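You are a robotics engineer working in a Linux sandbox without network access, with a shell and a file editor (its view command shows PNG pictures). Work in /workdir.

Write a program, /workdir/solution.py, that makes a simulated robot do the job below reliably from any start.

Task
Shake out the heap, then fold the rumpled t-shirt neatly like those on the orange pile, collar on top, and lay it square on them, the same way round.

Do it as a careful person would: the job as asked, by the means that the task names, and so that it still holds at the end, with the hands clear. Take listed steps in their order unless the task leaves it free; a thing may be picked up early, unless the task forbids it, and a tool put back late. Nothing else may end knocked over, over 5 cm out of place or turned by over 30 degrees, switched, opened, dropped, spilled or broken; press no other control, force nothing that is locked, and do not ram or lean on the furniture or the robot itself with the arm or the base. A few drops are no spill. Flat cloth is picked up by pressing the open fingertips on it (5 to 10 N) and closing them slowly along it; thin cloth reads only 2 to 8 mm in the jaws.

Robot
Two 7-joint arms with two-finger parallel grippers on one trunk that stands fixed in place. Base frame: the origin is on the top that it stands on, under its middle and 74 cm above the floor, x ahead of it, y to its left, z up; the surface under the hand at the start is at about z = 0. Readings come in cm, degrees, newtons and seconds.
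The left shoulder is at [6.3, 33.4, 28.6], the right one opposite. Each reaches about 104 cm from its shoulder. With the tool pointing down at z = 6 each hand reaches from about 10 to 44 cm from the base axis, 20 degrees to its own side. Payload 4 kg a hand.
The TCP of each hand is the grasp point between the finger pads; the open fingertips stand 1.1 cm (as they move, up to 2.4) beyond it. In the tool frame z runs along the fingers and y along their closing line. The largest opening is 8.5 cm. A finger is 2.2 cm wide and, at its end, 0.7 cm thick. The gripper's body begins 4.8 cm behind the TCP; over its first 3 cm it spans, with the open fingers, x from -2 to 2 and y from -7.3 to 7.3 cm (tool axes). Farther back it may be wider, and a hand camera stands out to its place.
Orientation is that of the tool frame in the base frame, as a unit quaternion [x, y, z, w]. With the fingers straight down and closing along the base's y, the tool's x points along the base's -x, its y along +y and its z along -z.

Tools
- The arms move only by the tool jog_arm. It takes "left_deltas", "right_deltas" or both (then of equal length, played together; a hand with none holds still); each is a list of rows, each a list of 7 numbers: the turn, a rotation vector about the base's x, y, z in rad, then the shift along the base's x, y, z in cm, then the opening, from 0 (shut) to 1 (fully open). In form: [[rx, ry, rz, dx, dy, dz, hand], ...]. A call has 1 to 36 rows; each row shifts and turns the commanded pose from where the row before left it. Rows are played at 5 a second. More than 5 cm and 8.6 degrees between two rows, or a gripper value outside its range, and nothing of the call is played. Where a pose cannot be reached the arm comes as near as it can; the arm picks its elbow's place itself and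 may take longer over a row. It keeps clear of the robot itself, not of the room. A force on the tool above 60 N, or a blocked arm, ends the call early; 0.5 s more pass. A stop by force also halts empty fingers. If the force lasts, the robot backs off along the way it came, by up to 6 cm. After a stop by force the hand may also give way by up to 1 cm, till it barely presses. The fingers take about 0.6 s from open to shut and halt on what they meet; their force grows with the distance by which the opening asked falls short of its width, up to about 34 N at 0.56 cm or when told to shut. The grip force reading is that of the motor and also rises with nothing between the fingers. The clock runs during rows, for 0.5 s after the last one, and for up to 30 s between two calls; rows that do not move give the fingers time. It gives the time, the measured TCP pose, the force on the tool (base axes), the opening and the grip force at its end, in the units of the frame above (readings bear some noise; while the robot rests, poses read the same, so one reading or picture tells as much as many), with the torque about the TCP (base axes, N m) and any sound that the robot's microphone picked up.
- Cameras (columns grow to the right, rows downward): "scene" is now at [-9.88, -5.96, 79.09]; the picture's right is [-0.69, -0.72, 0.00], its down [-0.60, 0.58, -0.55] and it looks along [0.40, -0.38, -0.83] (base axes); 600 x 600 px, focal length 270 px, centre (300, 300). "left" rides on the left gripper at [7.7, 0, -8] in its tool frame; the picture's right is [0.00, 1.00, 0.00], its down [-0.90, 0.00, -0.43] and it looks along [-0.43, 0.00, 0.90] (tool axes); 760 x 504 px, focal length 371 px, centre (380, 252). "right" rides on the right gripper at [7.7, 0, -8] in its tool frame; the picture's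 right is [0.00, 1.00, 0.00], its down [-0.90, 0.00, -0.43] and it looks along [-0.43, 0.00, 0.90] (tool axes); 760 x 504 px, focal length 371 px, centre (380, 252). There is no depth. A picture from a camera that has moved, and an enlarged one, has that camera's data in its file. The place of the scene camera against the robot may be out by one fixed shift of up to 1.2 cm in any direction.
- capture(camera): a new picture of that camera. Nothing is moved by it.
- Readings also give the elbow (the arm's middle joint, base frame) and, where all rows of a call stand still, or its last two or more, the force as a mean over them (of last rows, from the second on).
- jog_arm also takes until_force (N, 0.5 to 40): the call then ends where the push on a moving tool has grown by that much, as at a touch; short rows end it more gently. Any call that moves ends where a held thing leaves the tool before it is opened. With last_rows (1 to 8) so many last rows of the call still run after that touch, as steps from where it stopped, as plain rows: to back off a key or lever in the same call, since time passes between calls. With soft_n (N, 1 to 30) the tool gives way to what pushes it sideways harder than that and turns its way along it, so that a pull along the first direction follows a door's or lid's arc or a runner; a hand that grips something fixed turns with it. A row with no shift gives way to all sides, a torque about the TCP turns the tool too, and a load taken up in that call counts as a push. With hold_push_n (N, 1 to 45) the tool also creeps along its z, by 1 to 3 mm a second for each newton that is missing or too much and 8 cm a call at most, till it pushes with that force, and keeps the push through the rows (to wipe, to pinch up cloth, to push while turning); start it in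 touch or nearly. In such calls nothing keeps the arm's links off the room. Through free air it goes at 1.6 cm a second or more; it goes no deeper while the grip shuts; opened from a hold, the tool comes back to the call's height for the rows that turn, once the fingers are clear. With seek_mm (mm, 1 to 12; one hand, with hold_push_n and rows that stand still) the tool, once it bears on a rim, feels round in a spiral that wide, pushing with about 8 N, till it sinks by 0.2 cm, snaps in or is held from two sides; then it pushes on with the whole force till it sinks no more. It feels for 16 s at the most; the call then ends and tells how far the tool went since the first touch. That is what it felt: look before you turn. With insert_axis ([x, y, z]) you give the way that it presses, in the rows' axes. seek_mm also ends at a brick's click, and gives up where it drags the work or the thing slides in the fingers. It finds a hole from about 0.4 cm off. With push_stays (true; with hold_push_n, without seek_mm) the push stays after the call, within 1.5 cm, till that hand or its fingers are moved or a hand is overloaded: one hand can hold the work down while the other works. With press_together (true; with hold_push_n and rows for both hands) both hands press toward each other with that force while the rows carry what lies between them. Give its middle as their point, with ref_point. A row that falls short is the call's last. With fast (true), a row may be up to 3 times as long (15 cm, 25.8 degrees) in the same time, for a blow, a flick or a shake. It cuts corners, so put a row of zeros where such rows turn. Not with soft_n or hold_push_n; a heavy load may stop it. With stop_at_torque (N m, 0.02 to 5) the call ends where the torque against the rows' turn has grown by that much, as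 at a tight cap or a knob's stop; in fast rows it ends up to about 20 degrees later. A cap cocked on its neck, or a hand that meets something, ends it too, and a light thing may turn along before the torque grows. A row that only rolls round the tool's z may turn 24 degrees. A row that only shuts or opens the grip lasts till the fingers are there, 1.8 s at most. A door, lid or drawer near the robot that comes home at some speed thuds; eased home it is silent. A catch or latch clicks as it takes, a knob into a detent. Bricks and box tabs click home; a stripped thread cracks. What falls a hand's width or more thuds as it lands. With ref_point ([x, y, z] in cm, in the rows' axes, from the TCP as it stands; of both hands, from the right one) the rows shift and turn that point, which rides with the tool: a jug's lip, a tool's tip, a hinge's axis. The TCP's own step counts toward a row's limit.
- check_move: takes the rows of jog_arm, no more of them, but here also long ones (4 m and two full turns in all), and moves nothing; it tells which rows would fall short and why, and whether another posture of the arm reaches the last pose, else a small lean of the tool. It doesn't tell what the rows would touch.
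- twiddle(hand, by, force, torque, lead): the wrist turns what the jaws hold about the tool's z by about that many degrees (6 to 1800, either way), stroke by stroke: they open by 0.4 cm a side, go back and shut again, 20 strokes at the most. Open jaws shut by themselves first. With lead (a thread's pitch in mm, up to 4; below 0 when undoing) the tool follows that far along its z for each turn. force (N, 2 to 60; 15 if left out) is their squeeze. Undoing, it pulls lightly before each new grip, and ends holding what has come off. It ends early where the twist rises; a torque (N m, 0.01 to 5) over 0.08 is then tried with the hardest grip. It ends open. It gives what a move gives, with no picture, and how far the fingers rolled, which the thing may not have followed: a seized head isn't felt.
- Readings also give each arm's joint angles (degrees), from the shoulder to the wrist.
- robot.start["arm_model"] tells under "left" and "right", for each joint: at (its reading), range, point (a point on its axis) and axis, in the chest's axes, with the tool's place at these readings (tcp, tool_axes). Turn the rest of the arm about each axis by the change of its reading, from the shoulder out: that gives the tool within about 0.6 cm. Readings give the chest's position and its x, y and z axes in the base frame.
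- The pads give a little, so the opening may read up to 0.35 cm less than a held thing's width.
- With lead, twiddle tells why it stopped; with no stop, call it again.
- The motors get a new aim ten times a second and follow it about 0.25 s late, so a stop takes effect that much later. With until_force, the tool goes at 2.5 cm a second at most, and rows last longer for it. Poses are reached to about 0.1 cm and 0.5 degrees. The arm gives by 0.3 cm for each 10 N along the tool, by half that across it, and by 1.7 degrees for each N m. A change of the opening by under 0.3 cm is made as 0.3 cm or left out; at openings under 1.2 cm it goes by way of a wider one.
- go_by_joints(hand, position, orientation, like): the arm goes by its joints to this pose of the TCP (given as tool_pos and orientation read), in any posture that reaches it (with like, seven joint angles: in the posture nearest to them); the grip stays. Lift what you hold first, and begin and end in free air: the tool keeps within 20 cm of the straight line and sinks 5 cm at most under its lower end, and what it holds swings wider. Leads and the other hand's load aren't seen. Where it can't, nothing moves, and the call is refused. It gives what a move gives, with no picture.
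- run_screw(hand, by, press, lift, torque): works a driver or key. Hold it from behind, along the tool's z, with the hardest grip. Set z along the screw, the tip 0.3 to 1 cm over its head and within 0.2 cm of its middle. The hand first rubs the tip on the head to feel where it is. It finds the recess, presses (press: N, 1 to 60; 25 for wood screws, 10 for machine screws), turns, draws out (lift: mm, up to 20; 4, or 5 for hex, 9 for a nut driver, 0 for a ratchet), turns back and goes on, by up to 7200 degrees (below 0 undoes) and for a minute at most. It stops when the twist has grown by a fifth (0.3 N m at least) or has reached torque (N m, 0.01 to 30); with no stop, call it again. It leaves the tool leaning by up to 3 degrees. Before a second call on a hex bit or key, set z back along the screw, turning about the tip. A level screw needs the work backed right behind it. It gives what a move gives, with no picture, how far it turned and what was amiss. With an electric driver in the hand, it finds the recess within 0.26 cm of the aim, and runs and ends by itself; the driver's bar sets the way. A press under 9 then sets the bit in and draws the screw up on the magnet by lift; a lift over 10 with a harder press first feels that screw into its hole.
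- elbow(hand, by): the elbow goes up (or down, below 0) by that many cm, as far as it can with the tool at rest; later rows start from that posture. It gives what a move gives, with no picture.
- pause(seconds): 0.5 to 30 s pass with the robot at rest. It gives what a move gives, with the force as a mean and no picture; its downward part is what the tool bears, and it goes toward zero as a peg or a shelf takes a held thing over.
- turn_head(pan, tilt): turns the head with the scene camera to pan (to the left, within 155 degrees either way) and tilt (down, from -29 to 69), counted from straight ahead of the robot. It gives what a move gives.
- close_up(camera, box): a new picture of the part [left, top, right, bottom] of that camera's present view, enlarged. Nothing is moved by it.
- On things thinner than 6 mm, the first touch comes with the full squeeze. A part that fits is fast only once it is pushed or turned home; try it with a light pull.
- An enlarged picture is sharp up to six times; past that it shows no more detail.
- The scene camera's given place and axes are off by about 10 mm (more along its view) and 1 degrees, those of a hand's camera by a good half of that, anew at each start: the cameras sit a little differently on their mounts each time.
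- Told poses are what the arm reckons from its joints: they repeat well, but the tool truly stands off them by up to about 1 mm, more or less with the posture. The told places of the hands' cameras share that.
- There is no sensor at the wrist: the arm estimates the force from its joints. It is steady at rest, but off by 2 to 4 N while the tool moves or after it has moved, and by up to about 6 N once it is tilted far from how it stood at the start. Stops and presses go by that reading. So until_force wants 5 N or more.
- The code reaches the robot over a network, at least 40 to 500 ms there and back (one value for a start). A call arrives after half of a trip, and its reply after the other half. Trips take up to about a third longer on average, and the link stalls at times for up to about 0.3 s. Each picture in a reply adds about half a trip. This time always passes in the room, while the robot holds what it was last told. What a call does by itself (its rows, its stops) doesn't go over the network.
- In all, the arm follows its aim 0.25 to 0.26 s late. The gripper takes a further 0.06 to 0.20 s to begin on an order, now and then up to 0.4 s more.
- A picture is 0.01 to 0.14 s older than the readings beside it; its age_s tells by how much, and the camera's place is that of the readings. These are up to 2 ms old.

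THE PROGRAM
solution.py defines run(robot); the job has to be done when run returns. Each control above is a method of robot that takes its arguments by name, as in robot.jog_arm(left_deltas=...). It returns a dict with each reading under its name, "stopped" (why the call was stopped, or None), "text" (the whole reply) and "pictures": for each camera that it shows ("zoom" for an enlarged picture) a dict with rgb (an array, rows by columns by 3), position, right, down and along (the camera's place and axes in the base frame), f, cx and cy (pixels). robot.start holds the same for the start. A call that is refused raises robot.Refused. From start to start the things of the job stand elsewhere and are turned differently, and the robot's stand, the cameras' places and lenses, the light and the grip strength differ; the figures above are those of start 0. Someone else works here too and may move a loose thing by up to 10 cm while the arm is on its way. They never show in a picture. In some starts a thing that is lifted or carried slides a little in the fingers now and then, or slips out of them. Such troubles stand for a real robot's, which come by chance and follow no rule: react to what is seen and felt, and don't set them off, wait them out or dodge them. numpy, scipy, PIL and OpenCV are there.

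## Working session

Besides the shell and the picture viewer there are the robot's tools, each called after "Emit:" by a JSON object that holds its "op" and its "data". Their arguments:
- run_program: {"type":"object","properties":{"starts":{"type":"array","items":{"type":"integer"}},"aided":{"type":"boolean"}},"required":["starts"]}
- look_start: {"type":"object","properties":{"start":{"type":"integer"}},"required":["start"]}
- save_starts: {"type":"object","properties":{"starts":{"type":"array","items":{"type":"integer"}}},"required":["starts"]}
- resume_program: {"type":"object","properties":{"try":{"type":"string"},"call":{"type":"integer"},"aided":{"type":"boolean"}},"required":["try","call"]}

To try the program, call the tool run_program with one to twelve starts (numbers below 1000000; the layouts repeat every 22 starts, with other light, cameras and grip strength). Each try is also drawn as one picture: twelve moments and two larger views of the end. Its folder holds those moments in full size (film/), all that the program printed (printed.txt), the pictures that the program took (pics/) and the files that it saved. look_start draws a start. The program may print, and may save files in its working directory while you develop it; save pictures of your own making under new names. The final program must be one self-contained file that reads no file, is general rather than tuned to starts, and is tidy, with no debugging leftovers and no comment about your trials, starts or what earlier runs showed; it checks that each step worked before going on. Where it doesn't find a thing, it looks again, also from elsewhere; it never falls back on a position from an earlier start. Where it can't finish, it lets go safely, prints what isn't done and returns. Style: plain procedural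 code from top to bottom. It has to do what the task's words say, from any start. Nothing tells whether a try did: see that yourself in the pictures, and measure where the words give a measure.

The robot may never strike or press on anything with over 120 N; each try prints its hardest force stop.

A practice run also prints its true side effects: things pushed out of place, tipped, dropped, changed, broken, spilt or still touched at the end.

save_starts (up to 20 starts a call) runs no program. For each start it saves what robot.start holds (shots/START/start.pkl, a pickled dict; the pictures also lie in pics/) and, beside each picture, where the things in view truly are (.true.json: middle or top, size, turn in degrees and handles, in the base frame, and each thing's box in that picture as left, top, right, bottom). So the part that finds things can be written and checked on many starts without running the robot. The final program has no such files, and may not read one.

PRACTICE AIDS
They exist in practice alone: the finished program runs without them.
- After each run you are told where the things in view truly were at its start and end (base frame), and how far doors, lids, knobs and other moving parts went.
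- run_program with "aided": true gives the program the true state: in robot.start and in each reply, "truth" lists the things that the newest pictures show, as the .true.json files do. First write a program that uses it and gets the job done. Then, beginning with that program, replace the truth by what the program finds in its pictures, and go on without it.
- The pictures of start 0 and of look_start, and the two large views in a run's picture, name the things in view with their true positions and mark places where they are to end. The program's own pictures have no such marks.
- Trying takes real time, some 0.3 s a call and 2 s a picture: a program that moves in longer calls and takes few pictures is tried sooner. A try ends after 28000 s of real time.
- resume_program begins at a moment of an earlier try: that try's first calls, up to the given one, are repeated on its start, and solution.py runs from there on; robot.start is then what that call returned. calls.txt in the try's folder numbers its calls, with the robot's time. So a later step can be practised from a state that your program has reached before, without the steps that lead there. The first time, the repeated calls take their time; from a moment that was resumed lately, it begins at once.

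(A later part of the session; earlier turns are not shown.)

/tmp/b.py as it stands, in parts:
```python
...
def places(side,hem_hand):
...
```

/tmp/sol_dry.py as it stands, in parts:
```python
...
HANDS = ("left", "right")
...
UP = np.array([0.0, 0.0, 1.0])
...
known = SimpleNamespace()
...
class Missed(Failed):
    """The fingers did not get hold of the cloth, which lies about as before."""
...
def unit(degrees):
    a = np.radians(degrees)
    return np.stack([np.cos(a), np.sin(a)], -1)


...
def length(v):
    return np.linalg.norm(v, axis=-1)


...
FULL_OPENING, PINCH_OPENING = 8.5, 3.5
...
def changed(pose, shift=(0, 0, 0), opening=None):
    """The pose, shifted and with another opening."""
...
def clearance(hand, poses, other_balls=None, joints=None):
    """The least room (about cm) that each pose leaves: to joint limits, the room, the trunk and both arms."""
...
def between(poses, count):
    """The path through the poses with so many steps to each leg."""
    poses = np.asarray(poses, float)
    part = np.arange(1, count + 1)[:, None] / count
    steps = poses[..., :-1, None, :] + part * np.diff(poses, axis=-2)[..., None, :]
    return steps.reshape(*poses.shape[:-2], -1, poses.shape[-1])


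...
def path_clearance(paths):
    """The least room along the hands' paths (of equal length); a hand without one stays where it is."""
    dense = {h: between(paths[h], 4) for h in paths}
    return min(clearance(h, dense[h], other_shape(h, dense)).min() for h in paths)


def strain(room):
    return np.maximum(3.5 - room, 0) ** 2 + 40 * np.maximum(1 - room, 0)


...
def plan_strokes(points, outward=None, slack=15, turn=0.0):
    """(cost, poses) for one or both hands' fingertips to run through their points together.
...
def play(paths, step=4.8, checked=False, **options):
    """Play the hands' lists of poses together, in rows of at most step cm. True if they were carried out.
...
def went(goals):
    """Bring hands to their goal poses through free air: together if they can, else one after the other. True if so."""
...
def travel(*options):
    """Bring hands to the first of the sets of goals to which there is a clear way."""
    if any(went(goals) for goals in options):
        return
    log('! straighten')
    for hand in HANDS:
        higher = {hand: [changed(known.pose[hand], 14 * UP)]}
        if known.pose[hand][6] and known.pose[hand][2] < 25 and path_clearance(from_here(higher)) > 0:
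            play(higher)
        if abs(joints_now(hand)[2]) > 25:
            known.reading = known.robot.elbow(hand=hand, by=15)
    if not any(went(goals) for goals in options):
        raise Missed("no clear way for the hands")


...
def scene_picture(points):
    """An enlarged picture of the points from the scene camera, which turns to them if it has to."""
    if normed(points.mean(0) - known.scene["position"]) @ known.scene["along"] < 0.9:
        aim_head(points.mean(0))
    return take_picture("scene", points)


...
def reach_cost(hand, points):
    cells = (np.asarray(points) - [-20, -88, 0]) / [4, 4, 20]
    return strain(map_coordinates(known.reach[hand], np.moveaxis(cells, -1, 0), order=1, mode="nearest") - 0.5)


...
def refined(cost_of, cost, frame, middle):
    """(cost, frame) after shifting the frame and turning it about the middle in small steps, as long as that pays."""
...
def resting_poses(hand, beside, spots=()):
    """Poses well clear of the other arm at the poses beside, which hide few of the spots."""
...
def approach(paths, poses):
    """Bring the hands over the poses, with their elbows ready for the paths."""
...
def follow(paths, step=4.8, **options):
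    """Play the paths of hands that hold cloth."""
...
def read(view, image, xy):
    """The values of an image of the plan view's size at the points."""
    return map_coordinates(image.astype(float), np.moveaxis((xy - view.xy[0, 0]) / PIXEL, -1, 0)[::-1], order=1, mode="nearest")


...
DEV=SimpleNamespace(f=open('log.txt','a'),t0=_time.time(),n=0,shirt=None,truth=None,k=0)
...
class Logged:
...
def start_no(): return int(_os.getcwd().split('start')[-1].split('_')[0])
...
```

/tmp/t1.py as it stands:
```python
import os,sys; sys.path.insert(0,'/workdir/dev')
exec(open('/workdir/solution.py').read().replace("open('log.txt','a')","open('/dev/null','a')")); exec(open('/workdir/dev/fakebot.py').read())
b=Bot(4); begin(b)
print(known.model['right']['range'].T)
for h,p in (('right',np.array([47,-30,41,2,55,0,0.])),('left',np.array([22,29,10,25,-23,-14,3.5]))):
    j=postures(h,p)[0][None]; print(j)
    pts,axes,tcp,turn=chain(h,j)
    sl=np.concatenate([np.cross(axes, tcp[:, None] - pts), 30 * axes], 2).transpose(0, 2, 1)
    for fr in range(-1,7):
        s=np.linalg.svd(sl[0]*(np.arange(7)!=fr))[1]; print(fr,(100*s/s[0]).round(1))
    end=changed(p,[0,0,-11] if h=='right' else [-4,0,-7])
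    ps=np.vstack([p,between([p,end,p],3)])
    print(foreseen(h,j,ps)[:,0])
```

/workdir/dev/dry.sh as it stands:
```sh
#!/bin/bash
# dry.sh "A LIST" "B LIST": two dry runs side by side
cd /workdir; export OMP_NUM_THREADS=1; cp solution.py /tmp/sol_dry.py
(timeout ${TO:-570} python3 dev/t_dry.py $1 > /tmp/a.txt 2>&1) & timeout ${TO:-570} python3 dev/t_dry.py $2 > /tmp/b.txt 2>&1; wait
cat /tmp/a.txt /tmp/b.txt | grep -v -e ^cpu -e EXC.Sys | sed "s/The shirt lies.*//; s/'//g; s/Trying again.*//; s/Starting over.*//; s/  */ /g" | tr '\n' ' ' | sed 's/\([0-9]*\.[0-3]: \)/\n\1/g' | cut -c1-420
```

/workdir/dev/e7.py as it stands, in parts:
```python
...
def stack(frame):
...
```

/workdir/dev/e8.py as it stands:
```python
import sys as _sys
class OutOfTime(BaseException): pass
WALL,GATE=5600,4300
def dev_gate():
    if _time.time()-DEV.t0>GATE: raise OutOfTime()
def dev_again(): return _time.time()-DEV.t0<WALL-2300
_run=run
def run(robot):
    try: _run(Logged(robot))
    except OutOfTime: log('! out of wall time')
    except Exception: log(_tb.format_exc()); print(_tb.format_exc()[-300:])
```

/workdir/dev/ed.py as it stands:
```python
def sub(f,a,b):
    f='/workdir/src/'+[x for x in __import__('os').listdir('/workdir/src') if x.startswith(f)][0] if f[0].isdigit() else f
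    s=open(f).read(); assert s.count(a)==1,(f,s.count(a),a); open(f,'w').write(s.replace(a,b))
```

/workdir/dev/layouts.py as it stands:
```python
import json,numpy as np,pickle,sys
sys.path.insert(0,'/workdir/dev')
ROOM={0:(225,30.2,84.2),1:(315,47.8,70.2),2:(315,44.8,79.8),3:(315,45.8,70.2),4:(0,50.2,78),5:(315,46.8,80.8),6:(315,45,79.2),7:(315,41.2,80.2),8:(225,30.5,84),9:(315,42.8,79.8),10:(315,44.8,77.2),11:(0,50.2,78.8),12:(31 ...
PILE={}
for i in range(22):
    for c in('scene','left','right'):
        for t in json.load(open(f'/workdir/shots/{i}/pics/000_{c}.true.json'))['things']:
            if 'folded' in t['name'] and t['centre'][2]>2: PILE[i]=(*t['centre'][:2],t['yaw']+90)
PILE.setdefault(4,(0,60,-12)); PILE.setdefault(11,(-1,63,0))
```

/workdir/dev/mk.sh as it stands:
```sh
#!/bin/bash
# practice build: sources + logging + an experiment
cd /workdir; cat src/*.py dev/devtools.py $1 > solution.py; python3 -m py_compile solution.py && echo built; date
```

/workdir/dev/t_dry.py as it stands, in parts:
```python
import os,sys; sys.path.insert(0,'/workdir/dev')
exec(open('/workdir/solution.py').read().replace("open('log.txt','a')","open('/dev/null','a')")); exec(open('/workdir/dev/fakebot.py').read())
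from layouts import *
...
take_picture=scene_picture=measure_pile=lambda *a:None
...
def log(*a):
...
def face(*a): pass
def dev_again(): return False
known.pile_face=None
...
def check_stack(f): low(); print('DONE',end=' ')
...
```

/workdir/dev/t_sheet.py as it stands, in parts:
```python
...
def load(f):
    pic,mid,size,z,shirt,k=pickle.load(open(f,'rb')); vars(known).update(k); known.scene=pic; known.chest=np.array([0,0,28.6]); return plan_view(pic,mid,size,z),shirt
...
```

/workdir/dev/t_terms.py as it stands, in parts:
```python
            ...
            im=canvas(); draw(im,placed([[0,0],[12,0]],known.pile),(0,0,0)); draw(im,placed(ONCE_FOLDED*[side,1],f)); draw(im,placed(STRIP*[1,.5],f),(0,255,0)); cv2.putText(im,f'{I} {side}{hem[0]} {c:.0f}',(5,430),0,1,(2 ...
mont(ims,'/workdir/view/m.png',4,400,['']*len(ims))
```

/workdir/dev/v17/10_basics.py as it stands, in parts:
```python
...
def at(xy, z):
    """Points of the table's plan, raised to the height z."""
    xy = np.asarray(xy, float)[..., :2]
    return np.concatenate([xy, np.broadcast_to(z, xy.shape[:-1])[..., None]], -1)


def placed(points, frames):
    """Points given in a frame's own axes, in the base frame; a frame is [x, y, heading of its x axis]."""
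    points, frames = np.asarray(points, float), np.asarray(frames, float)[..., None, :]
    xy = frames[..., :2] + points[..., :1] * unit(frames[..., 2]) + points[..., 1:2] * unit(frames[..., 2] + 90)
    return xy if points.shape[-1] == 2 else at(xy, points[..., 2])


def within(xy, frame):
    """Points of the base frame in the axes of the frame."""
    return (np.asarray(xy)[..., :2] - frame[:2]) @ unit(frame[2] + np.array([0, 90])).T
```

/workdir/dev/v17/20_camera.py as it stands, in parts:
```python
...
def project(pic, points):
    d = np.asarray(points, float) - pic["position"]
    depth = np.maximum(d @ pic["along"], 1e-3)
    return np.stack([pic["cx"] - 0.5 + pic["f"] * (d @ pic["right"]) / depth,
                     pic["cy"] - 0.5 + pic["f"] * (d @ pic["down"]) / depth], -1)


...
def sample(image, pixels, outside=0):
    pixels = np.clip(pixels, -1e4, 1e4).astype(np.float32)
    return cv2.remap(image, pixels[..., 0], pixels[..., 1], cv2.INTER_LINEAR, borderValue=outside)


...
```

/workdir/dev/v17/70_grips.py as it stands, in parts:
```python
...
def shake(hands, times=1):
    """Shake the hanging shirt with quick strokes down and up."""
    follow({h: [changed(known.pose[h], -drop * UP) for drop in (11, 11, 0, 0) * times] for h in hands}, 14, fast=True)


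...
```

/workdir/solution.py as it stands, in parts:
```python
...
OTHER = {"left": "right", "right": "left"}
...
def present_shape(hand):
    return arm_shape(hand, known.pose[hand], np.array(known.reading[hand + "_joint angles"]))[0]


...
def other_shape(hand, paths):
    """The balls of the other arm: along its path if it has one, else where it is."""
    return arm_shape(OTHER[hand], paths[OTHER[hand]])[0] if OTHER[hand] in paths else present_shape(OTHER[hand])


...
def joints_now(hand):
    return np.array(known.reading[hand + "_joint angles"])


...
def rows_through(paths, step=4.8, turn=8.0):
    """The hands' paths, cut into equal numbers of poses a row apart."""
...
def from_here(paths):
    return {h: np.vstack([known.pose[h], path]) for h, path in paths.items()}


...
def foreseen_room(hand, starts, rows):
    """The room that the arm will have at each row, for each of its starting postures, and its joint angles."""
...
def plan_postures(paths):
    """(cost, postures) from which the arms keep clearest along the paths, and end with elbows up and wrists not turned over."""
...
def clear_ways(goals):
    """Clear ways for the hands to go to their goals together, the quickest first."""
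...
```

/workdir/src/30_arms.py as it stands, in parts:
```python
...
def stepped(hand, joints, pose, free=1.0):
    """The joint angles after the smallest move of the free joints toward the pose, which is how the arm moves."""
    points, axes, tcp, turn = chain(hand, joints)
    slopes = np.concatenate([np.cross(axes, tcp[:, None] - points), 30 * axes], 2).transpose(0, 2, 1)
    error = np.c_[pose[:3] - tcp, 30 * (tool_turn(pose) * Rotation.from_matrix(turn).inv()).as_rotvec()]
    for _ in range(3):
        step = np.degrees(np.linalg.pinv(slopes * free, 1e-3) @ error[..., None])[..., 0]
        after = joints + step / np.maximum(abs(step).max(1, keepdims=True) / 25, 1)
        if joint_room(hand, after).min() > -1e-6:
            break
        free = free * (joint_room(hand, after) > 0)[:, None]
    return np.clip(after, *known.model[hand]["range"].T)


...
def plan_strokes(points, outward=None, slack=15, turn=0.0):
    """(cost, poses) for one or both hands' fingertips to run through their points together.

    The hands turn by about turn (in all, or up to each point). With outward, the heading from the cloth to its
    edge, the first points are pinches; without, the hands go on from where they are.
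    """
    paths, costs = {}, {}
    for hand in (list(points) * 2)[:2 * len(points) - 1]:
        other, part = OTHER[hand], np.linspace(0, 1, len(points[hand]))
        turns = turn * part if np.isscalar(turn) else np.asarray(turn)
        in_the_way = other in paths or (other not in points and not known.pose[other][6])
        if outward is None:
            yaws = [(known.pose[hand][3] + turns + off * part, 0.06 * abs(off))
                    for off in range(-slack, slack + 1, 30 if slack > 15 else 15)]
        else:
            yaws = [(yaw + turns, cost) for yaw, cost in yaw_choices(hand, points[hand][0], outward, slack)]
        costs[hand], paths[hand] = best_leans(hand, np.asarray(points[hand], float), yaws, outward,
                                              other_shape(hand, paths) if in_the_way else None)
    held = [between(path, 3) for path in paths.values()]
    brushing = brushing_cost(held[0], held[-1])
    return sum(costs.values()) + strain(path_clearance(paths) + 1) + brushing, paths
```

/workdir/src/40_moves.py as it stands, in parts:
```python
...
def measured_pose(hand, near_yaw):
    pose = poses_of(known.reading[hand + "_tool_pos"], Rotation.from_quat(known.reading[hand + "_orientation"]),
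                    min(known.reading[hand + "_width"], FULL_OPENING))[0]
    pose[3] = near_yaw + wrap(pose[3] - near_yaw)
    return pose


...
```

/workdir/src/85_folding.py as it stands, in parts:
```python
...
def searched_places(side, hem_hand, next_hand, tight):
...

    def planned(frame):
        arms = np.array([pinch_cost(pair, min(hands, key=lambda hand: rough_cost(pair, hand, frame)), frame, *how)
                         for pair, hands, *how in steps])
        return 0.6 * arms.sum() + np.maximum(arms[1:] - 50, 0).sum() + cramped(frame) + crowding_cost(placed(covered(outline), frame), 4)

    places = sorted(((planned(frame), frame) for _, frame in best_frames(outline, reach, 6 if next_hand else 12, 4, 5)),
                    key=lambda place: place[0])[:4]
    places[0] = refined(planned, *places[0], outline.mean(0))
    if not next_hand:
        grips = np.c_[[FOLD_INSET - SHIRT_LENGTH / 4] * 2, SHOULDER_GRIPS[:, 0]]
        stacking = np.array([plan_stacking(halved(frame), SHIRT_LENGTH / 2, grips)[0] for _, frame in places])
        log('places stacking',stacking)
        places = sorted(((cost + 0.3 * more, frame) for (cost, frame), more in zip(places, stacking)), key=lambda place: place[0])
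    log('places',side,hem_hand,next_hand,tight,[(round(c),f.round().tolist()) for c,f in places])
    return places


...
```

```bash
cd /workdir; cat dev/ed.py; python3 - <<'E'
exec(open('/workdir/dev/ed.py').read())
sub('30','np.linalg.pinv(slopes * free, 1e-3)','np.linalg.pinv(slopes * free, 0.015)')
sub('30','''    return sum(costs.values()) + strain(path_clearance(paths) + 1) + brushing, paths
''','''    if len(paths) == 1 and not in_the_way:
        room = clearance(hand, between(paths[hand], 4)).min()
    else:
        room = path_clearance(paths)
    return sum(costs.values()) + strain(room + 1) + brushing, paths
''')
E
bash dev/mk.sh dev/e8.py; python3 /tmp/t1.py | grep -v "^-\?[0-9] "; bash dev/dry.sh "4.0 4.1 4.2 4.3 19.0 8.0 8.1" "11.0 11.1 11.2 11.3 2.0 0.0 0.1"
```

```text
def sub(f,a,b):
    f='/workdir/src/'+[x for x in __import__('os').listdir('/workdir/src') if x.startswith(f)][0] if f[0].isdigit() else f
    s=open(f).read(); assert s.count(a)==1,(f,s.count(a),a); open(f,'w').write(s.replace(a,b))
built
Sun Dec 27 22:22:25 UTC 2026
[[-173. -124. -173.    4. -173. -115. -173.]
 [ 173.  124.  173.  143.  173.  115.  173.]]
[[ 10.4 -19.5   0.  127.   25.8  19.8 -28.5]]
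[[ 10.4 -19.5   0.  127.   25.8  19.8 -28.5]
 [  3.7 -17.2  -4.4 132.8  29.7  11.2 -33. ]
 [-12.5 -13.9 -16.9 138.1  35.4   0.9 -39.2]
 [-47.2 -11.5 -46.1 142.7  30.7 -11.7 -34.5]
 [-15.3 -13.9 -19.  138.   43.    0.3 -46.9]
 [ 11.  -17.2   0.8 132.9  39.3  12.8 -42.7]
 [ 18.9 -19.9   5.5 127.2  34.5  21.7 -37.1]]
[[ -7.   24.    0.  135.4 -14.9  46.4  -5.2]]
[[ -7.   24.    0.  135.4 -14.9  46.4  -5.2]
 [ -7.8  27.6  -0.6 138.9 -16.4  39.5  -2.8]
 [ -9.1  32.1  -1.9 142.1 -18.3  32.    0.1]
 [ -9.9  38.   -2.7 142.1 -19.3  27.6   1.8]
 [ -9.1  32.2  -1.9 142.2 -18.5  31.9   0.3]
 [ -7.6  27.6  -0.4 138.9 -16.5  39.5  -2.6]
 [ -6.6  23.9   0.4 135.5 -15.   46.5  -5.1]]

4.0: spread 71+87 sw22 rr | LOW -7.9 right [ 47. -30. 30.] | SHORT 3.5 | take 32 | Z1l 392 [ 19. 17. 180.] False | take 22 | Z1l 225 [ 21. 17. 180.] True | B 59 | SHORT 1.6 | S 85 | ! move 14 | DONE  
4.1: spread 71+87 sw22 rr | LOW -7.9 right [ 47. -30. 30.] | SHORT 3.5 | take 32 | Z1l 225 [ 21. 17. 180.] True | B 57 | S 79 | ! move 14 | DONE  
4.2: spread 71+87 sw22 rr | LOW -7.9 right [ 47. -30. 30.] | SHORT 3.5 | take 50 | Z1l 389 [ 19. 17. 180.] False | take 20 | Z1l 225 [ 21. 17. 180.] True | B 55 | S 105 | ! move 16 | DONE  
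4.3: spread 71+87 sw22 rr | LOW -7.9 right [ 47. -30. 30.] | SHORT 3.5 | take 50 | Z1l 223 [ 21. 17. 180.] True | B 60 | SHORT 1.7 | S 90 | ! move 15 | DONE  
19.0: spread 33+29 sw0 rr | take 11 | Z-1r 370 [ 19. -22. 0.] False | take 8 | Z1r 300 [55. -1. 60.] True | B 11 | S 58 | SHORT 1.6 | ! move 14 | DONE  
8.0: spread 25+30 sw22 rl | SHORT 1.5 | take 28 | Z-1r 96 [ 14. -26. 330.] True | B 7 | S 21 | ! move 17 | DONE  
8.1: spread 25+30 sw22 rl | SHORT 1.5 | take 28 | Z-1r 164 [ 13. -26. 330.] False | take 33 | Z-1r 95 [ 14. -26. 330.] True | B 7 | S 23 | ! move 21 | DONE  
11.0: spread 71+87 sw22 rr | LOW -7.9 right [ 47. -30. 30.] | SHORT 3.5 | take 32 | Z1l 390 [ 19. 17. 180.] False | take 46 | Z1l 223 [ 21. 17. 180.] True | B 135 |  FAILED an arm would come too near something [fold_second_side, fold_over, fold_over, pinch, play, safe_rows] | B 137 |  FAILED an arm would come too near something [fold_second_side, fold_over, fold_over, pinch, play, safe_rows] | B 139 |  FAILED an arm 
11.1: spread 71+87 sw22 rr | LOW -7.9 right [ 47. -30. 30.] | SHORT 3.5 | take 32 | Z1l 223 [ 21. 17. 180.] True | B 34 | S 45 | ! move 11 | DONE  
11.2: spread 71+87 sw22 rr | LOW -7.9 right [ 47. -30. 30.] | SHORT 3.5 | take 50 | Z1l 387 [ 19. 17. 180.] False | take 15 | Z1l 222 [ 21. 17. 180.] True | B 23 | S 42 | ! move 11 | DONE  
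11.3: spread 71+87 sw22 rr | LOW -7.9 right [ 47. -30. 30.] | SHORT 3.5 | take 50 | Z1l 221 [ 21. 17. 180.] True | B 18 | S 38 | ! move 14 | DONE  
2.0: spread 29+24 sw22 ll | take 19 | Z1r 242 [57. 6. 70.] False | take 32 | Z1r 230 [57. 6. 70.] True | LOW -2.1 right [ 38. -21. 49.] | B 18 | LOW -1.8 left [14. -8. 3.] | S 102 | LOW -7.4 right [11. 9. 3.] | SHORT 4.3 | ! move 14 | DONE  
0.0: spread 42+38 sw22 rr | take 21 | Z-1r 130 [ 13. -22. 330.] True | B 7 | S 62 | ! move 18 | DONE  
0.1: spread 42+38 sw22 rr | take 21 | Z1r 164 [ 14. -20. 300.] True | B 15 | S 13 | ! move 13 | DONE  
```

```bash
cd /workdir; python3 - <<'E'
exec(open('/workdir/dev/ed.py').read())
sub('70','''    follow({h: [changed(known.pose[h], -drop * UP) for drop in (11, 11, 0, 0) * times] for h in hands}, 14, fast=True)
''','''    strokes = [{h: [changed(known.pose[h], z * UP) for z in (rise, rise, 0, 0) * times] for h in hands} for rise in (-11, 11)]
    follow(max(strokes, key=lambda paths: min(path_clearance(paths), 0)), 14, fast=True)
''')
E
ls runs/*/view_*endclose.pkl runs/*/view_*packet.pkl | tr '\n' ' '; cat dev/t_chk.py | head -40
```

```text
runs/011_start0/view_086_endclose.pkl runs/014_start0/view_138_endclose.pkl runs/014_start1/view_146_endclose.pkl runs/014_start13/view_103_endclose.pkl runs/014_start7/view_130_endclose.pkl runs/014_start8/view_149_endclose.pkl runs/015_start0/view_125_packet.pkl runs/015_start0/view_137_endclose.pkl runs/015_start17/view_149_packet.pkl runs/015_start17/view_162_endclose.pkl runs/015_start20/view_154_packet.pkl runs/015_start20/view_170_endclose.pkl runs/015_start7/view_132_packet.pkl runs/015_start7/view_146_endclose.pkl runs/015_start8/view_119_packet.pkl runs/015_start8/view_131_endclose.pkl runs/016_start22/view_193_packet.pkl runs/016_start22/view_205_endclose.pkl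 runs/016_start22/view_217_endclose.pkl runs/016_start22/view_229_endclose.pkl runs/016_start30/view_128_endclose.pkl runs/016_start30/view_142_endclose.pkl runs/016_start30/view_154_endclose.pkl runs/016_start31/view_149_endclose.pkl runs/016_start31/view_169_endclose.pkl runs/016_start31/view_181_endclose.pkl runs/016_start39/view_158_endclose.pkl runs/016_start39/view_171_endclose.pkl runs/016_start39/view_184_endclose.pkl runs/016_start40/view_097_packet.pkl runs/016_start40/view_110_endclose.pkl runs/016_start40/view_122_endclose.pkl runs/016_start40/view_134_endclose.pkl runs/016_start42/view_164_endclose.pkl runs/016_start42/view_176_endclose.pkl runs/016_start42/view_190_endclose.pkl runs/017_start16/view_193_packet.pkl runs/017_start16/view_206_endclose.pkl runs/017_start2/view_165_packet.pkl runs/017_start2/view_177_endclose.pkl runs/017_start5/view_180_packet.pkl runs/017_start5/view_192_endclose.pkl runs/017_start9/view_121_packet.pkl runs/017_start9/view_134_endclose.pkl # t_chk.py RUNS: the checks on saved views
exec(open('/workdir/dev/t_sheet.py').read().split("if __name__")[0])
import re
def log(*a):
    if str(a[0]).startswith('!'): print(name,*[round(x,1) if isinstance(x,float) else x for x in a])
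for run in sys.argv[1:]:
  for d in sorted(glob.glob(f'/workdir/runs/{run}_start*')):
    n=0; seen=set()
    for l in open(d+'/log.txt'):
        m=re.match(r'\[(\d+) ',l); n=int(m[1]) if m else n
        if l.startswith('first fold'): side=int(l.split()[2])
        m=re.match(r'FRAME (\w+) \[(.*)\]',l)
        if m and m[1] in('z','strip') and (m[1],m[2]) not in seen and glob.glob(f'{d}/view_{n:03d}_{m[1]}.pkl'):
            seen.add((m[1],m[2])); frame=np.array(m[2].split(),float); name=d.split('start')[-1]+f' {n}'
            v,shirt=load(f'{d}/view_{n:03d}_{m[1]}.pkl'); v=shirt_view(v)
            try: open_side(v,frame,side) if m[1]=='z' else measure_strip(v,frame)
            except Failed as e: print('    ',e)
```

```bash
cd /workdir; cat > dev/t_end.py <<'E'
# montage of final close views (raw camera picture cropped round the pile) with truth
import sys,glob,pickle,cv2,numpy as np
sys.path.insert(0,'/workdir/dev')
exec(open('/workdir/src/10_basics.py').read()); exec(open('/workdir/src/20_camera.py').read())
ims=[]
for f in sys.argv[1:]:
    pic,mid,size,z,shirt,k=pickle.load(open(f,'rb'))
    s=np.arange(-17,17,0.1); g=np.stack(np.meshgrid(s,s),-1)[...,::-1]*[-1,-1]
    im=sample(pic['rgb'],project(pic,at(placed(g,k['pile']),z))).copy()
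    px=lambda p:(int(170-10*p[1]),int(170-10*p[0]))
    cv2.polylines(im,[np.array([px(p) for p in np.array([[1,1],[1,-1],[-1,-1],[-1,1]])*[12.2,10.75]])],True,(0,255,0),1)
    if shirt:
        c=within(np.array(shirt['centre']),k['pile'])
        t=f"{f.split('/')[1]} top {shirt['top_z']} {np.round(shirt['size'],1).tolist()}"
        cv2.putText(im,t,(2,12),0,0.4,(255,255,255),1); cv2.putText(im,f'c {c.round(1)}',(2,26),0,0.4,(255,255,255),1)
    ims.append(im)
while len(ims)%4: ims.append(ims[0]*0)
cv2.imwrite('/workdir/view/m.png',np.vstack([np.hstack(ims[i:i+4]) for i in range(0,len(ims),4)])[...,::-1])
E
python3 dev/t_end.py runs/017_start*/view_*endclose.pkl runs/016_start{22/view_205,30/view_128,31/view_149,39/view_158,40/view_110,42/view_164}_endclose.pkl runs/015_start{0,17}/view_*endclose.pkl; python3 -c "
import pickle; print(pickle.load(open('runs/017_start9/view_134_endclose.pkl','rb'))[4])"
```

```text
{'name': 'orange club t-shirt', 'centre': [32.9, 44.0, 5.5], 'corners': [[18.6, 44.8, 6.1], [32.5, 29.5, 4.9], [49.0, 42.7, 4.8], [32.8, 59.1, 5.8]], 'top_z': 9.0, 'own_corners': [[46.8, 39.6, 6.0], [35.2, 33.5, 8.0], [37.6, 42.6, 4.6], [33.9, 39.6, 5.2]], 'lies_open': 0.28, 'neck': [39.4, 35.3, 6.5]}Traceback (most recent call last):
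  File "/workdir/dev/t_end.py", line 14, in <module>
    t=f"{f.split('/')[1]} top {shirt['top_z']} {np.round(shirt['size'],1).tolist()}"
                                                         ~~~~~^^^^^^^^
KeyError: 'size'
```

View /workdir/view/m.png

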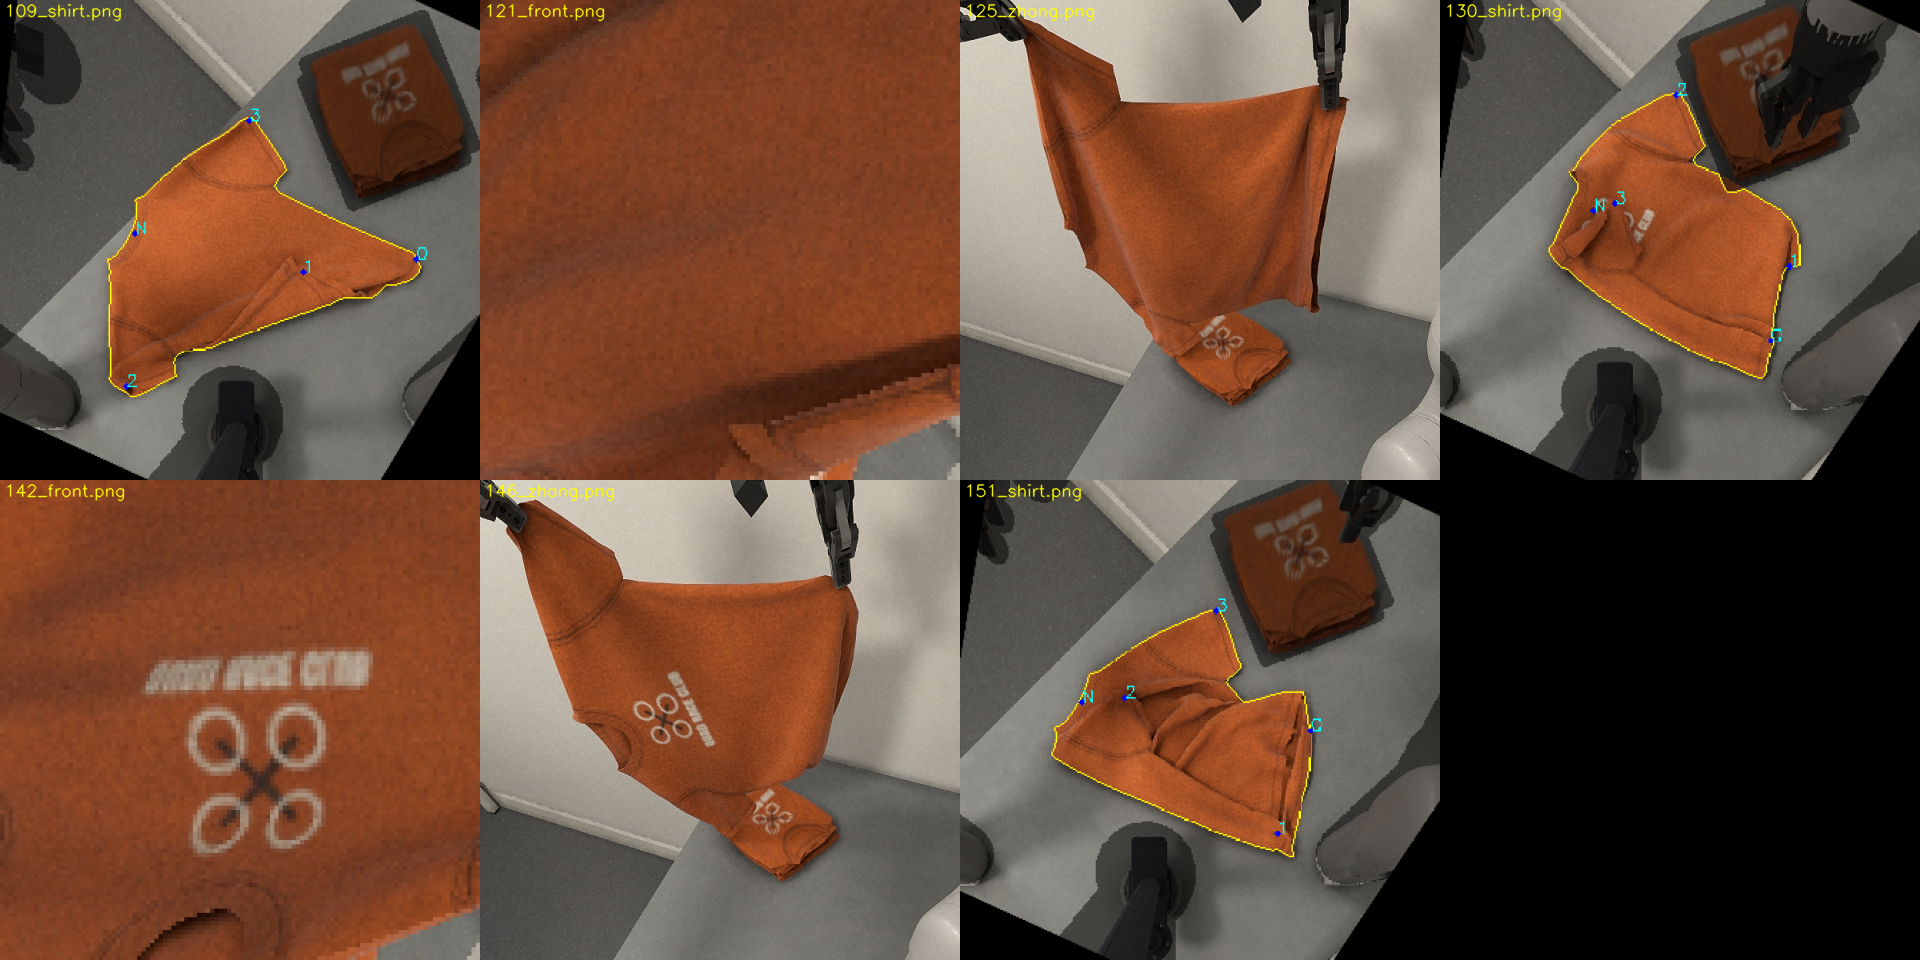

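```bash
cd /workdir; python3 - <<'E'
exec(open('/workdir/dev/ed.py').read())
sub('/workdir/dev/t_end.py',''' {np.round(shirt['size'],1).tolist()}"''','''"
        cv2.polylines(im,[np.array([px(p) for p in within(np.array(shirt['corners']),k['pile'])])],True,(0,255,255),1)''')
E
python3 dev/t_end.py runs/017_start*/view_*endclose.pkl runs/016_start{22/view_205,30/view_128,31/view_149,39/view_158,40/view_110,42/view_164}_endclose.pkl runs/015_start{0,17}/view_*endclose.pkl && echo ok
```

```text
ok
```

View /workdir/view/m.png

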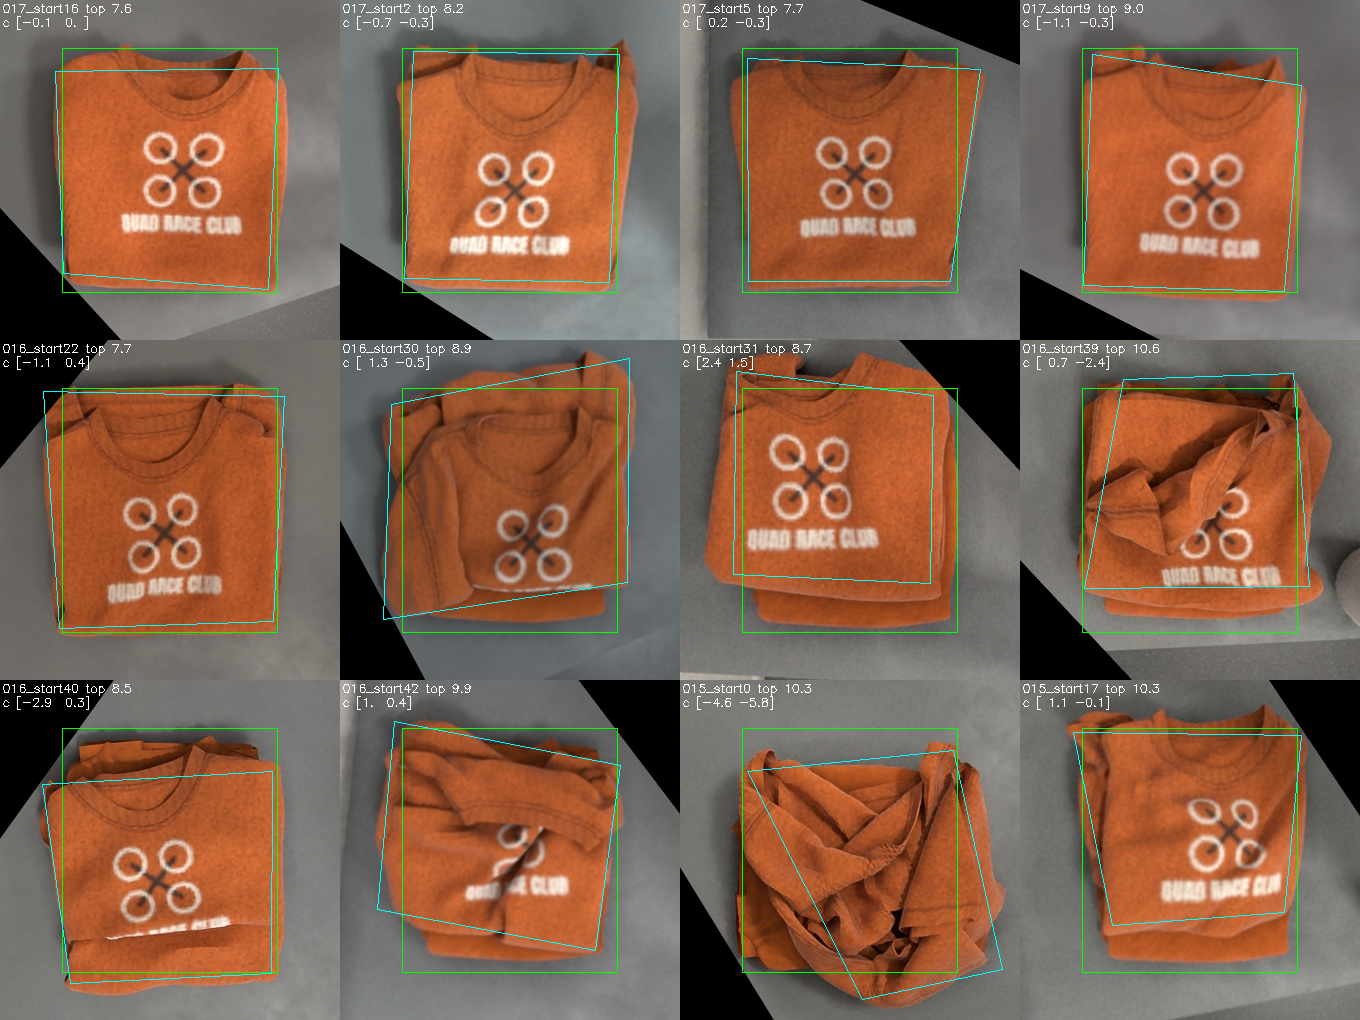

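```bash
cd /workdir; python3 - <<'E'
exec(open('/workdir/dev/ed.py').read())
sub('85','''    places[0] = refined(planned, *places[0], outline.mean(0))
''','''    count = 1 if next_hand else 2
    places[:count] = [refined(planned, *place, outline.mean(0)) for place in places[:count]]
''')
E
cat > dev/e9.py <<'E'
import sys as _sys
class OutOfTime(BaseException): pass
WALL,GATE=7200,5900
def dev_gate():
    if _time.time()-DEV.t0>GATE: raise OutOfTime()
def pat(spot):
    point = placed([spot], known.pile)[0]
    hand = min(HANDS, key=lambda h: reach_cost(h, at([point], 8))[0])
    path = plan_strokes({hand: at([point] * 2, [known.pile_top, known.pile_top + 12])}, known.pile[2] + 90, 0)[1][hand]
    pose = changed(path[0], -1.3 * UP, FULL_OPENING)
    approach({hand: changed(path, 4 * UP)}, {hand: changed(pose, 3 * UP)})
    play({hand: [changed(pose, 5.5 * UP)]})
    play({hand: [changed(pose, 0.3 * UP)]}, 1.0, until_force=7)
    log('! pat',spot,hand,'tcp z',known.reading[hand+'_tool_pos'][2],known.reading[hand+'_force'])
    play({hand: [changed(pose, 10 * UP)]})
    take_picture('scene'); scene_picture(at(known.pile[:2] + 22 * unit(np.arange(0, 360, 30)), 4)); log('! after pat top',DEV.shirt['top_z'],DEV.shirt['corners'])
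def dev_again():
    try:
        log('! before pat top',DEV.shirt['top_z'],DEV.shirt['corners'])
        for spot in ([8,0],[-8,0]): pat(spot)
        check_stack(known.pile_face)
    except Failed as e: log('! pat failed',e)
    return _time.time()-DEV.t0<WALL-3000
_run=run
def run(robot):
    global stackers
    if start_no() in (14,3,12):
        @remembered
        def stackers(): return min(HANDS, key=lambda h: length(known.pile[:2] - known.shoulder[h][:2])),
    try: _run(Logged(robot))
    except OutOfTime: log('! out of wall time')
    except Exception: log(_tb.format_exc()); print(_tb.format_exc()[-300:])
E
bash dev/mk.sh dev/e9.py; sed -i 's/^def dev_again(): return False/def dev_again():\n    DEV.shirt=dict(top_z=0,corners=0)\n    if os.environ.get("PAT"): pat([8,0]); pat([-8,0]); low()\n    return False/' dev/t_dry.py; rm -rf /tmp/cache; PAT=1 bash dev/dry.sh "4.1 3.0 2.1" "14.0 12.1 17.0"
```

```text
built

4.1: spread 71+87 sw22 rr | LOW -7.9 right [ 47. -30. 30.] | SHORT 3.5 | take 32 | Z1l 225 [ 21. 17. 180.] True | B 57 | S 79 | ! move 14 | DONE  
3.0: spread 21+19 sw22 ll | take 16 | Z1r 163 [57. 6. 70.] False | take 22 | Z1r 134 [56. -1. 60.] True | B 9 | S 29 | SHORT 1.6 | ! move 23 | DONE  
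2.1: spread 29+30 sw22 ll | take 19 | Z1r 167 [57. 6. 70.] True | B 10 | S 50 | ! move 25 | DONE  
14.0: spread 32+18 sw0 ll | take 31 | Z-1r 118 [ 16. -25. 338.] True | B 8 | S 17 | ! move 21 | DONE  
12.1: spread 32+32 sw22 ll | take 17 | Z1l 152 [57. 4. 66.] True | B 10 | S 47 | ! move 34 | ! straighten |  FAILED no clear way for the hands [lay_on_pile, pinch, approach, travel, travel] | ! move 34 | ! straighten |  FAILED no clear way for the hands [lay_on_pile, pinch, approach, travel, travel] | ! move 34 | ! straighten |  FAILED no clear way for the hands [fold_and_stack, retried, lay_on_pile, pinch, approach,
17.0: spread 27+34 sw22 rr | take 13 | Z-1l 166 [ 58. 15. 110.] True | B 11 | S 150 | ! move 16 | DONE  
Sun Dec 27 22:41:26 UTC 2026
```

```bash
cd /workdir; grep -h -e EXC -e "^cpu" /tmp/a.txt /tmp/b.txt | cut -c1-200; export OMP_NUM_THREADS=1; T=1 F=0 timeout 500 python3 dev/t_dry.py 12.1 > /tmp/b.txt 2>&1; tail -16 /tmp/b.txt | cut -c1-260 | sed 's/  */ /g'; cat > /tmp/t2.py <<'E'
import os,sys; sys.path.insert(0,'/workdir/dev')
exec(open('/workdir/solution.py').read().replace("open('log.txt','a')","open('/dev/null','a')")); exec(open('/workdir/dev/fakebot.py').read())
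k,o=pickle.load(open('/tmp/stuck12.pkl','rb')); vars(known).update(k)
print(known.pose,{h:joints_now(h) for h in HANDS}); print(o)
g=o[0]
for h in g: print(h,clearance(h,g[h],other_shape(h,g)),clearance(h,g[h]),clearance(h,g[h],present_shape(OTHER[h])))
for w in islice(clear_ways(g),5):
    print('way',plan_postures(w)); rows=rows_through(from_here(w))
    for h in w: r,j=foreseen_room(h,joints_now(h),rows); print(h,r[0],j[-1,0])
E
python3 /tmp/t2.py | cut -c1-260
```

```text
cpu 136.7 sim 170.8 resets 3
cpu 120.2 sim 205.6 resets 5
cpu 117.7 sim 161.8 resets 3
cpu 84.5 sim 162.3 resets 3
    EXC SystemError: failed [('<module>', 105), ('run', 2049), ('log', 35)]
cpu 143.6 sim 167.7 resets 12
cpu 101.1 sim 176.6 resets 7
 ['travel', '<genexpr>', 'went'] 8 l[36. 38. 22. 10. -0. -0. 4.] j[-27. -19. 118. 56.] c6.2 r[ 32. -11. 36. 120. 0. -0. 4.] j[34. -6. 93. 83.] c6.2S 47 | 
 ['travel', '<genexpr>', 'went'] 11 l[ 23. 29. 10. -68. -6. 26. 4.] j[ 12. -38. 136. 53.] c2.4 r[16. 14. 10. 97. -0. 38. 4.] j[ 35. -48. 133. -25.] c2.4
 ['fold_over', 'fold_over', 'pinch'] 3 l[ 19. 29. 3. -68. -6. 26. 4.] j[ 25. -29. 140. 42.] c2.4 r[12. 14. 3. 97. -0. 38. 4.] j[ 67. -14. 137. -38.] c-0.5
 ['fold_over', 'fold_over', 'pinch'] 14 l[ 21. 29. 3. -68. -6. 26. 0.] j[ 24. -27. 143. 38.] c1.7 r[14. 14. 3. 97. -0. 38. 0.] j[ 64. -14. 136. -36.] c-0.5
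 ['fold_over', 'fold_over', 'follow'] 4 l[ 25. 28. 11. -68. -5. 15. 0.] j[ -3. -43. 137. 46.] c1.9 r[18. 12. 11. 97. -3. 39. 0.] j[ 40. -28. 134. -18.] c2.4
 ['fold_over', 'fold_over', 'follow'] 2 l[ 27. 27. 15. -68. -4. 9. 0.] j[-17. -49. 132. 50.] c3.4 r[21. 11. 15. 97. -5. 40. 0.] j[ 23. -41. 131. -8.] c2.7
 ['fold_over', 'fold_over', 'follow'] 17 l[ 58. 14. 5. -68. -0. 0. 0.] j[ 2. -35. 80. 56.] c3.6 r[51. -2. 5. 97. 17. 10. 0.] j[ 43. 11. 107. -14.] c3.7
 ['fold_over', 'fold_over', 'release'] 5 l[ 60. 13. 12. -68. -0. 0. 4.] j[ 2. -37. 72. 66.] c2.0 r[51. -3. 12. 97. 17. 10. 4.] j[ 46. 17. 106. -24.] c2.2
 ['travel', '<genexpr>', 'went'] 8 l[ 41. 33. 37. -122. -7. 7. 8.] j[-39. -64. 83. 97.] c5.3
 ['travel', '<genexpr>', 'went'] 5 l[ 36. 28. 22. -90. -0. 0. 4.] j[-42. -60. 117. 57.] c8.2 r[46. 5. 34. 97. 0. 10. 8.] j[ 50. 20. 63. -84.] c3.6! move 34 | 
 ['<genexpr>', 'went', 'went'] 3 l[ 39. 21. 10. -99. 9. 7. 4.] j[ -2. -40. 126. 39.] c2.3! straighten | 
 ['approach', 'travel', 'travel'] 3 l[ 39. 21. 24. -99. 9. 7. 4.] j[-19. -55. 112. 59.] c1.8
 ['<genexpr>', 'went', 'went'] 4 l[ 39. 21. 10. -99. 9. 7. 4.] j[ 5. -30. 126. 35.] c2.3Trying again: no clear way for the hands.
FAILED no clear way for the hands ['lay_on_pile', 'pinch', 'approach', 'travel', 'travel']
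 EXC SystemError: failed [('fold_and_stack', 2027), ('retried', 1982), ('log', 35)]
cpu 37.1 sim 145.3 resets 8
{'left': array([ 39.2,  21.4,  10.2, -98.6,   9. ,   6.6,   3.5]), 'right': array([46.5,  5. , 33.8, 96.7,  0. , 10. ,  8.5])} {'left': array([  5.1,  25.7, -29.6, 125.8,  42.6,  34.8,  30.7]), 'right': array([  49.7,   29.6,   20.3,   63.1,  161.6,  -83.6, -1
({'left': array([ 39.2,  21.4,  10.2, -98.6,   9. ,   6.6,   3.5]), 'right': array([ 32.5,   5.8,  10.3, -98.6,  10.5,  16.5,   3.5])},)
left [2.7] [3.8] [2.3]
right [2.2] [2.2] [2.2]
way (np.float64(1763.8244558325848), {})
left [2.3 2.8 3.4 4.1 3.7 3.2 2.9 2.7 2.6 2.7 2.8 3.1 3.5 3.9 4.5 4.9 3.8 2.4 1.7 2.  1.9 1.7 1.7 1.9 2.2 2.4 2.7] [  5.1  25.7 -29.6 125.8  42.6  34.8  30.7]
right [  2.3   2.8   3.4   4.1   3.7   3.2   2.9   2.7   2.1   2.1   0.1  -3.8  -4.3  -1.5  -4.4  -9.  -12.7 -16.4 -20.  -23.5 -24.  -22.4 -14.9 -16.    2.2   2.2   2.2] [  47.3   28.2  -10.2  119.1   18.    13.9 -171. ]
way (np.float64(3258.3236973400926), {})
left [2.3 2.9 3.5 4.1 3.5 3.  2.7 2.4 2.3 2.3 2.4 2.7 3.  3.4 3.9 4.5 4.8 4.8 4.6 4.6 4.7 4.5 4.2 4.1 3.2 2.5 2.7] [  5.1  25.7 -29.6 125.8  42.6  34.8  30.7]
right [  2.3   2.9   3.5   4.1   3.5   3.    2.7   2.4   2.3   1.7  -0.3  -4.4  -4.2  -4.2  -6.7 -11.3 -15.8 -20.3 -23.8 -27.2 -30.3 -33.  -35.4 -37.8 -35.8 -30.5 -21.5] [  40.6   23.7    0.6  135.6   52.8  -16.6 -172.9]
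way (np.float64(2328.5153165946735), {})
left [2.3 2.3 2.5 2.9 3.3 3.  2.9 2.9 2.8 2.5 2.3 2.3 2.4 2.4 2.2 2.1 2.1 2.2 2.4 2.6 3.  3.4 3.9 4.  3.1 2.5 2.7] [  5.1  25.7 -29.6 125.8  42.6  34.8  30.7]
right [  2.3   2.3   2.5   2.9   3.3   3.    2.9   2.9   2.3   2.3   0.2  -4.4  -9.   -6.6  -6.1  -5.7  -9.9 -14.  -17.9 -21.7 -25.2 -28.4 -29.7 -28.5 -15.5   2.5   1.8] [  46.8   28.3  -11.1  119.1   19.7   14.2 -172.7]
way (np.float64(2389.6719167119522), {})
left [2.3 2.7 3.2 3.8 3.4 2.8 2.5 2.2 2.  2.  2.1 2.3 2.6 3.  3.1 3.3 3.3 2.9 2.7 2.6 2.6 2.9 3.3 3.  2.4 2.3 2.7] [  5.1  25.7 -29.6 125.8  42.6  34.8  30.7]
right [  2.3   2.7   3.2   3.8   3.4   2.8   2.5   2.2   2.    2.   -0.3  -4.7  -6.6  -4.3  -4.3  -7.8 -12.  -16.1 -19.9 -23.6 -27.1 -30.2 -28.5 -19.8 -16.1  -0.3   2.2] [  47.5   28.2  -10.   119.1   18.    13.9 -171. ]
way (np.float64(2390.345113720783), {})
left [2.3 2.6 3.  3.5 3.7 3.3 3.  2.9 2.9 3.  3.2 3.  3.1 2.9 2.5 2.2 2.1 2.1 2.2 2.4 2.8 3.4 3.4 2.7 2.3 2.3 2.7] [  5.2  25.7 -29.5 125.8  42.5  34.7  30.8]
right [  2.3   2.6   3.    3.5   3.7   3.3   3.    2.9   2.6   1.7  -2.   -6.1  -7.1  -4.4  -4.4  -8.8 -13.2 -17.5 -21.6 -25.5 -29.2 -30.2 -27.5 -23.5  -9.4   2.3   2. ] [  46.8   28.3  -10.9  119.1   18.8   14.1 -171.8]
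```

```bash
cd /workdir; python3 - <<'E'
exec(open('/workdir/dev/ed.py').read())
sub('40','''    if not any(went(goals) for goals in options):
        raise Missed("no clear way for the hands")
''','''    if any(went(goals) for goals in options):
        return
    log('! to rest')
    for hand in HANDS:
        for pose in resting_poses(hand, [known.pose[OTHER[hand]]]) if known.pose[hand][6] else ():
            if went({hand: pose}):
                break
    if not any(went(goals) for goals in options):
        raise Missed("no clear way for the hands")
''')
E
bash dev/mk.sh dev/e9.py; PAT=1 TO=150 bash dev/dry.sh "12.1" "12.0"
```

```text
built

12.1: spread 32+24 sw22 ll | take 17 | Z1l 152 [57. 4. 66.] True | B 10 | S 47 | ! move 34 | ! straighten |  FAILED no clear way for the hands [lay_on_pile, pinch, approach, travel, travel] | ! move 34 | ! straighten |  FAILED no clear way for the hands [lay_on_pile, pinch, approach, travel, travel] | ! move 34 | ! straighten |  FAILED no clear way for the hands [fold_and_stack, retried, lay_on_pile, pinch, approach,
12.0: spread 32+24 sw22 ll | take 17 | Z1l 205 [ 11. 10. 250.] False | take 18 | Z1r 164 [59. -1. 60.] True | B 28 | S 58 | LOW -2.0 left [26. 29. 3.] | SHORT 9.3 | ! move 22 | DONE  
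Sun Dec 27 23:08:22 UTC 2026
```

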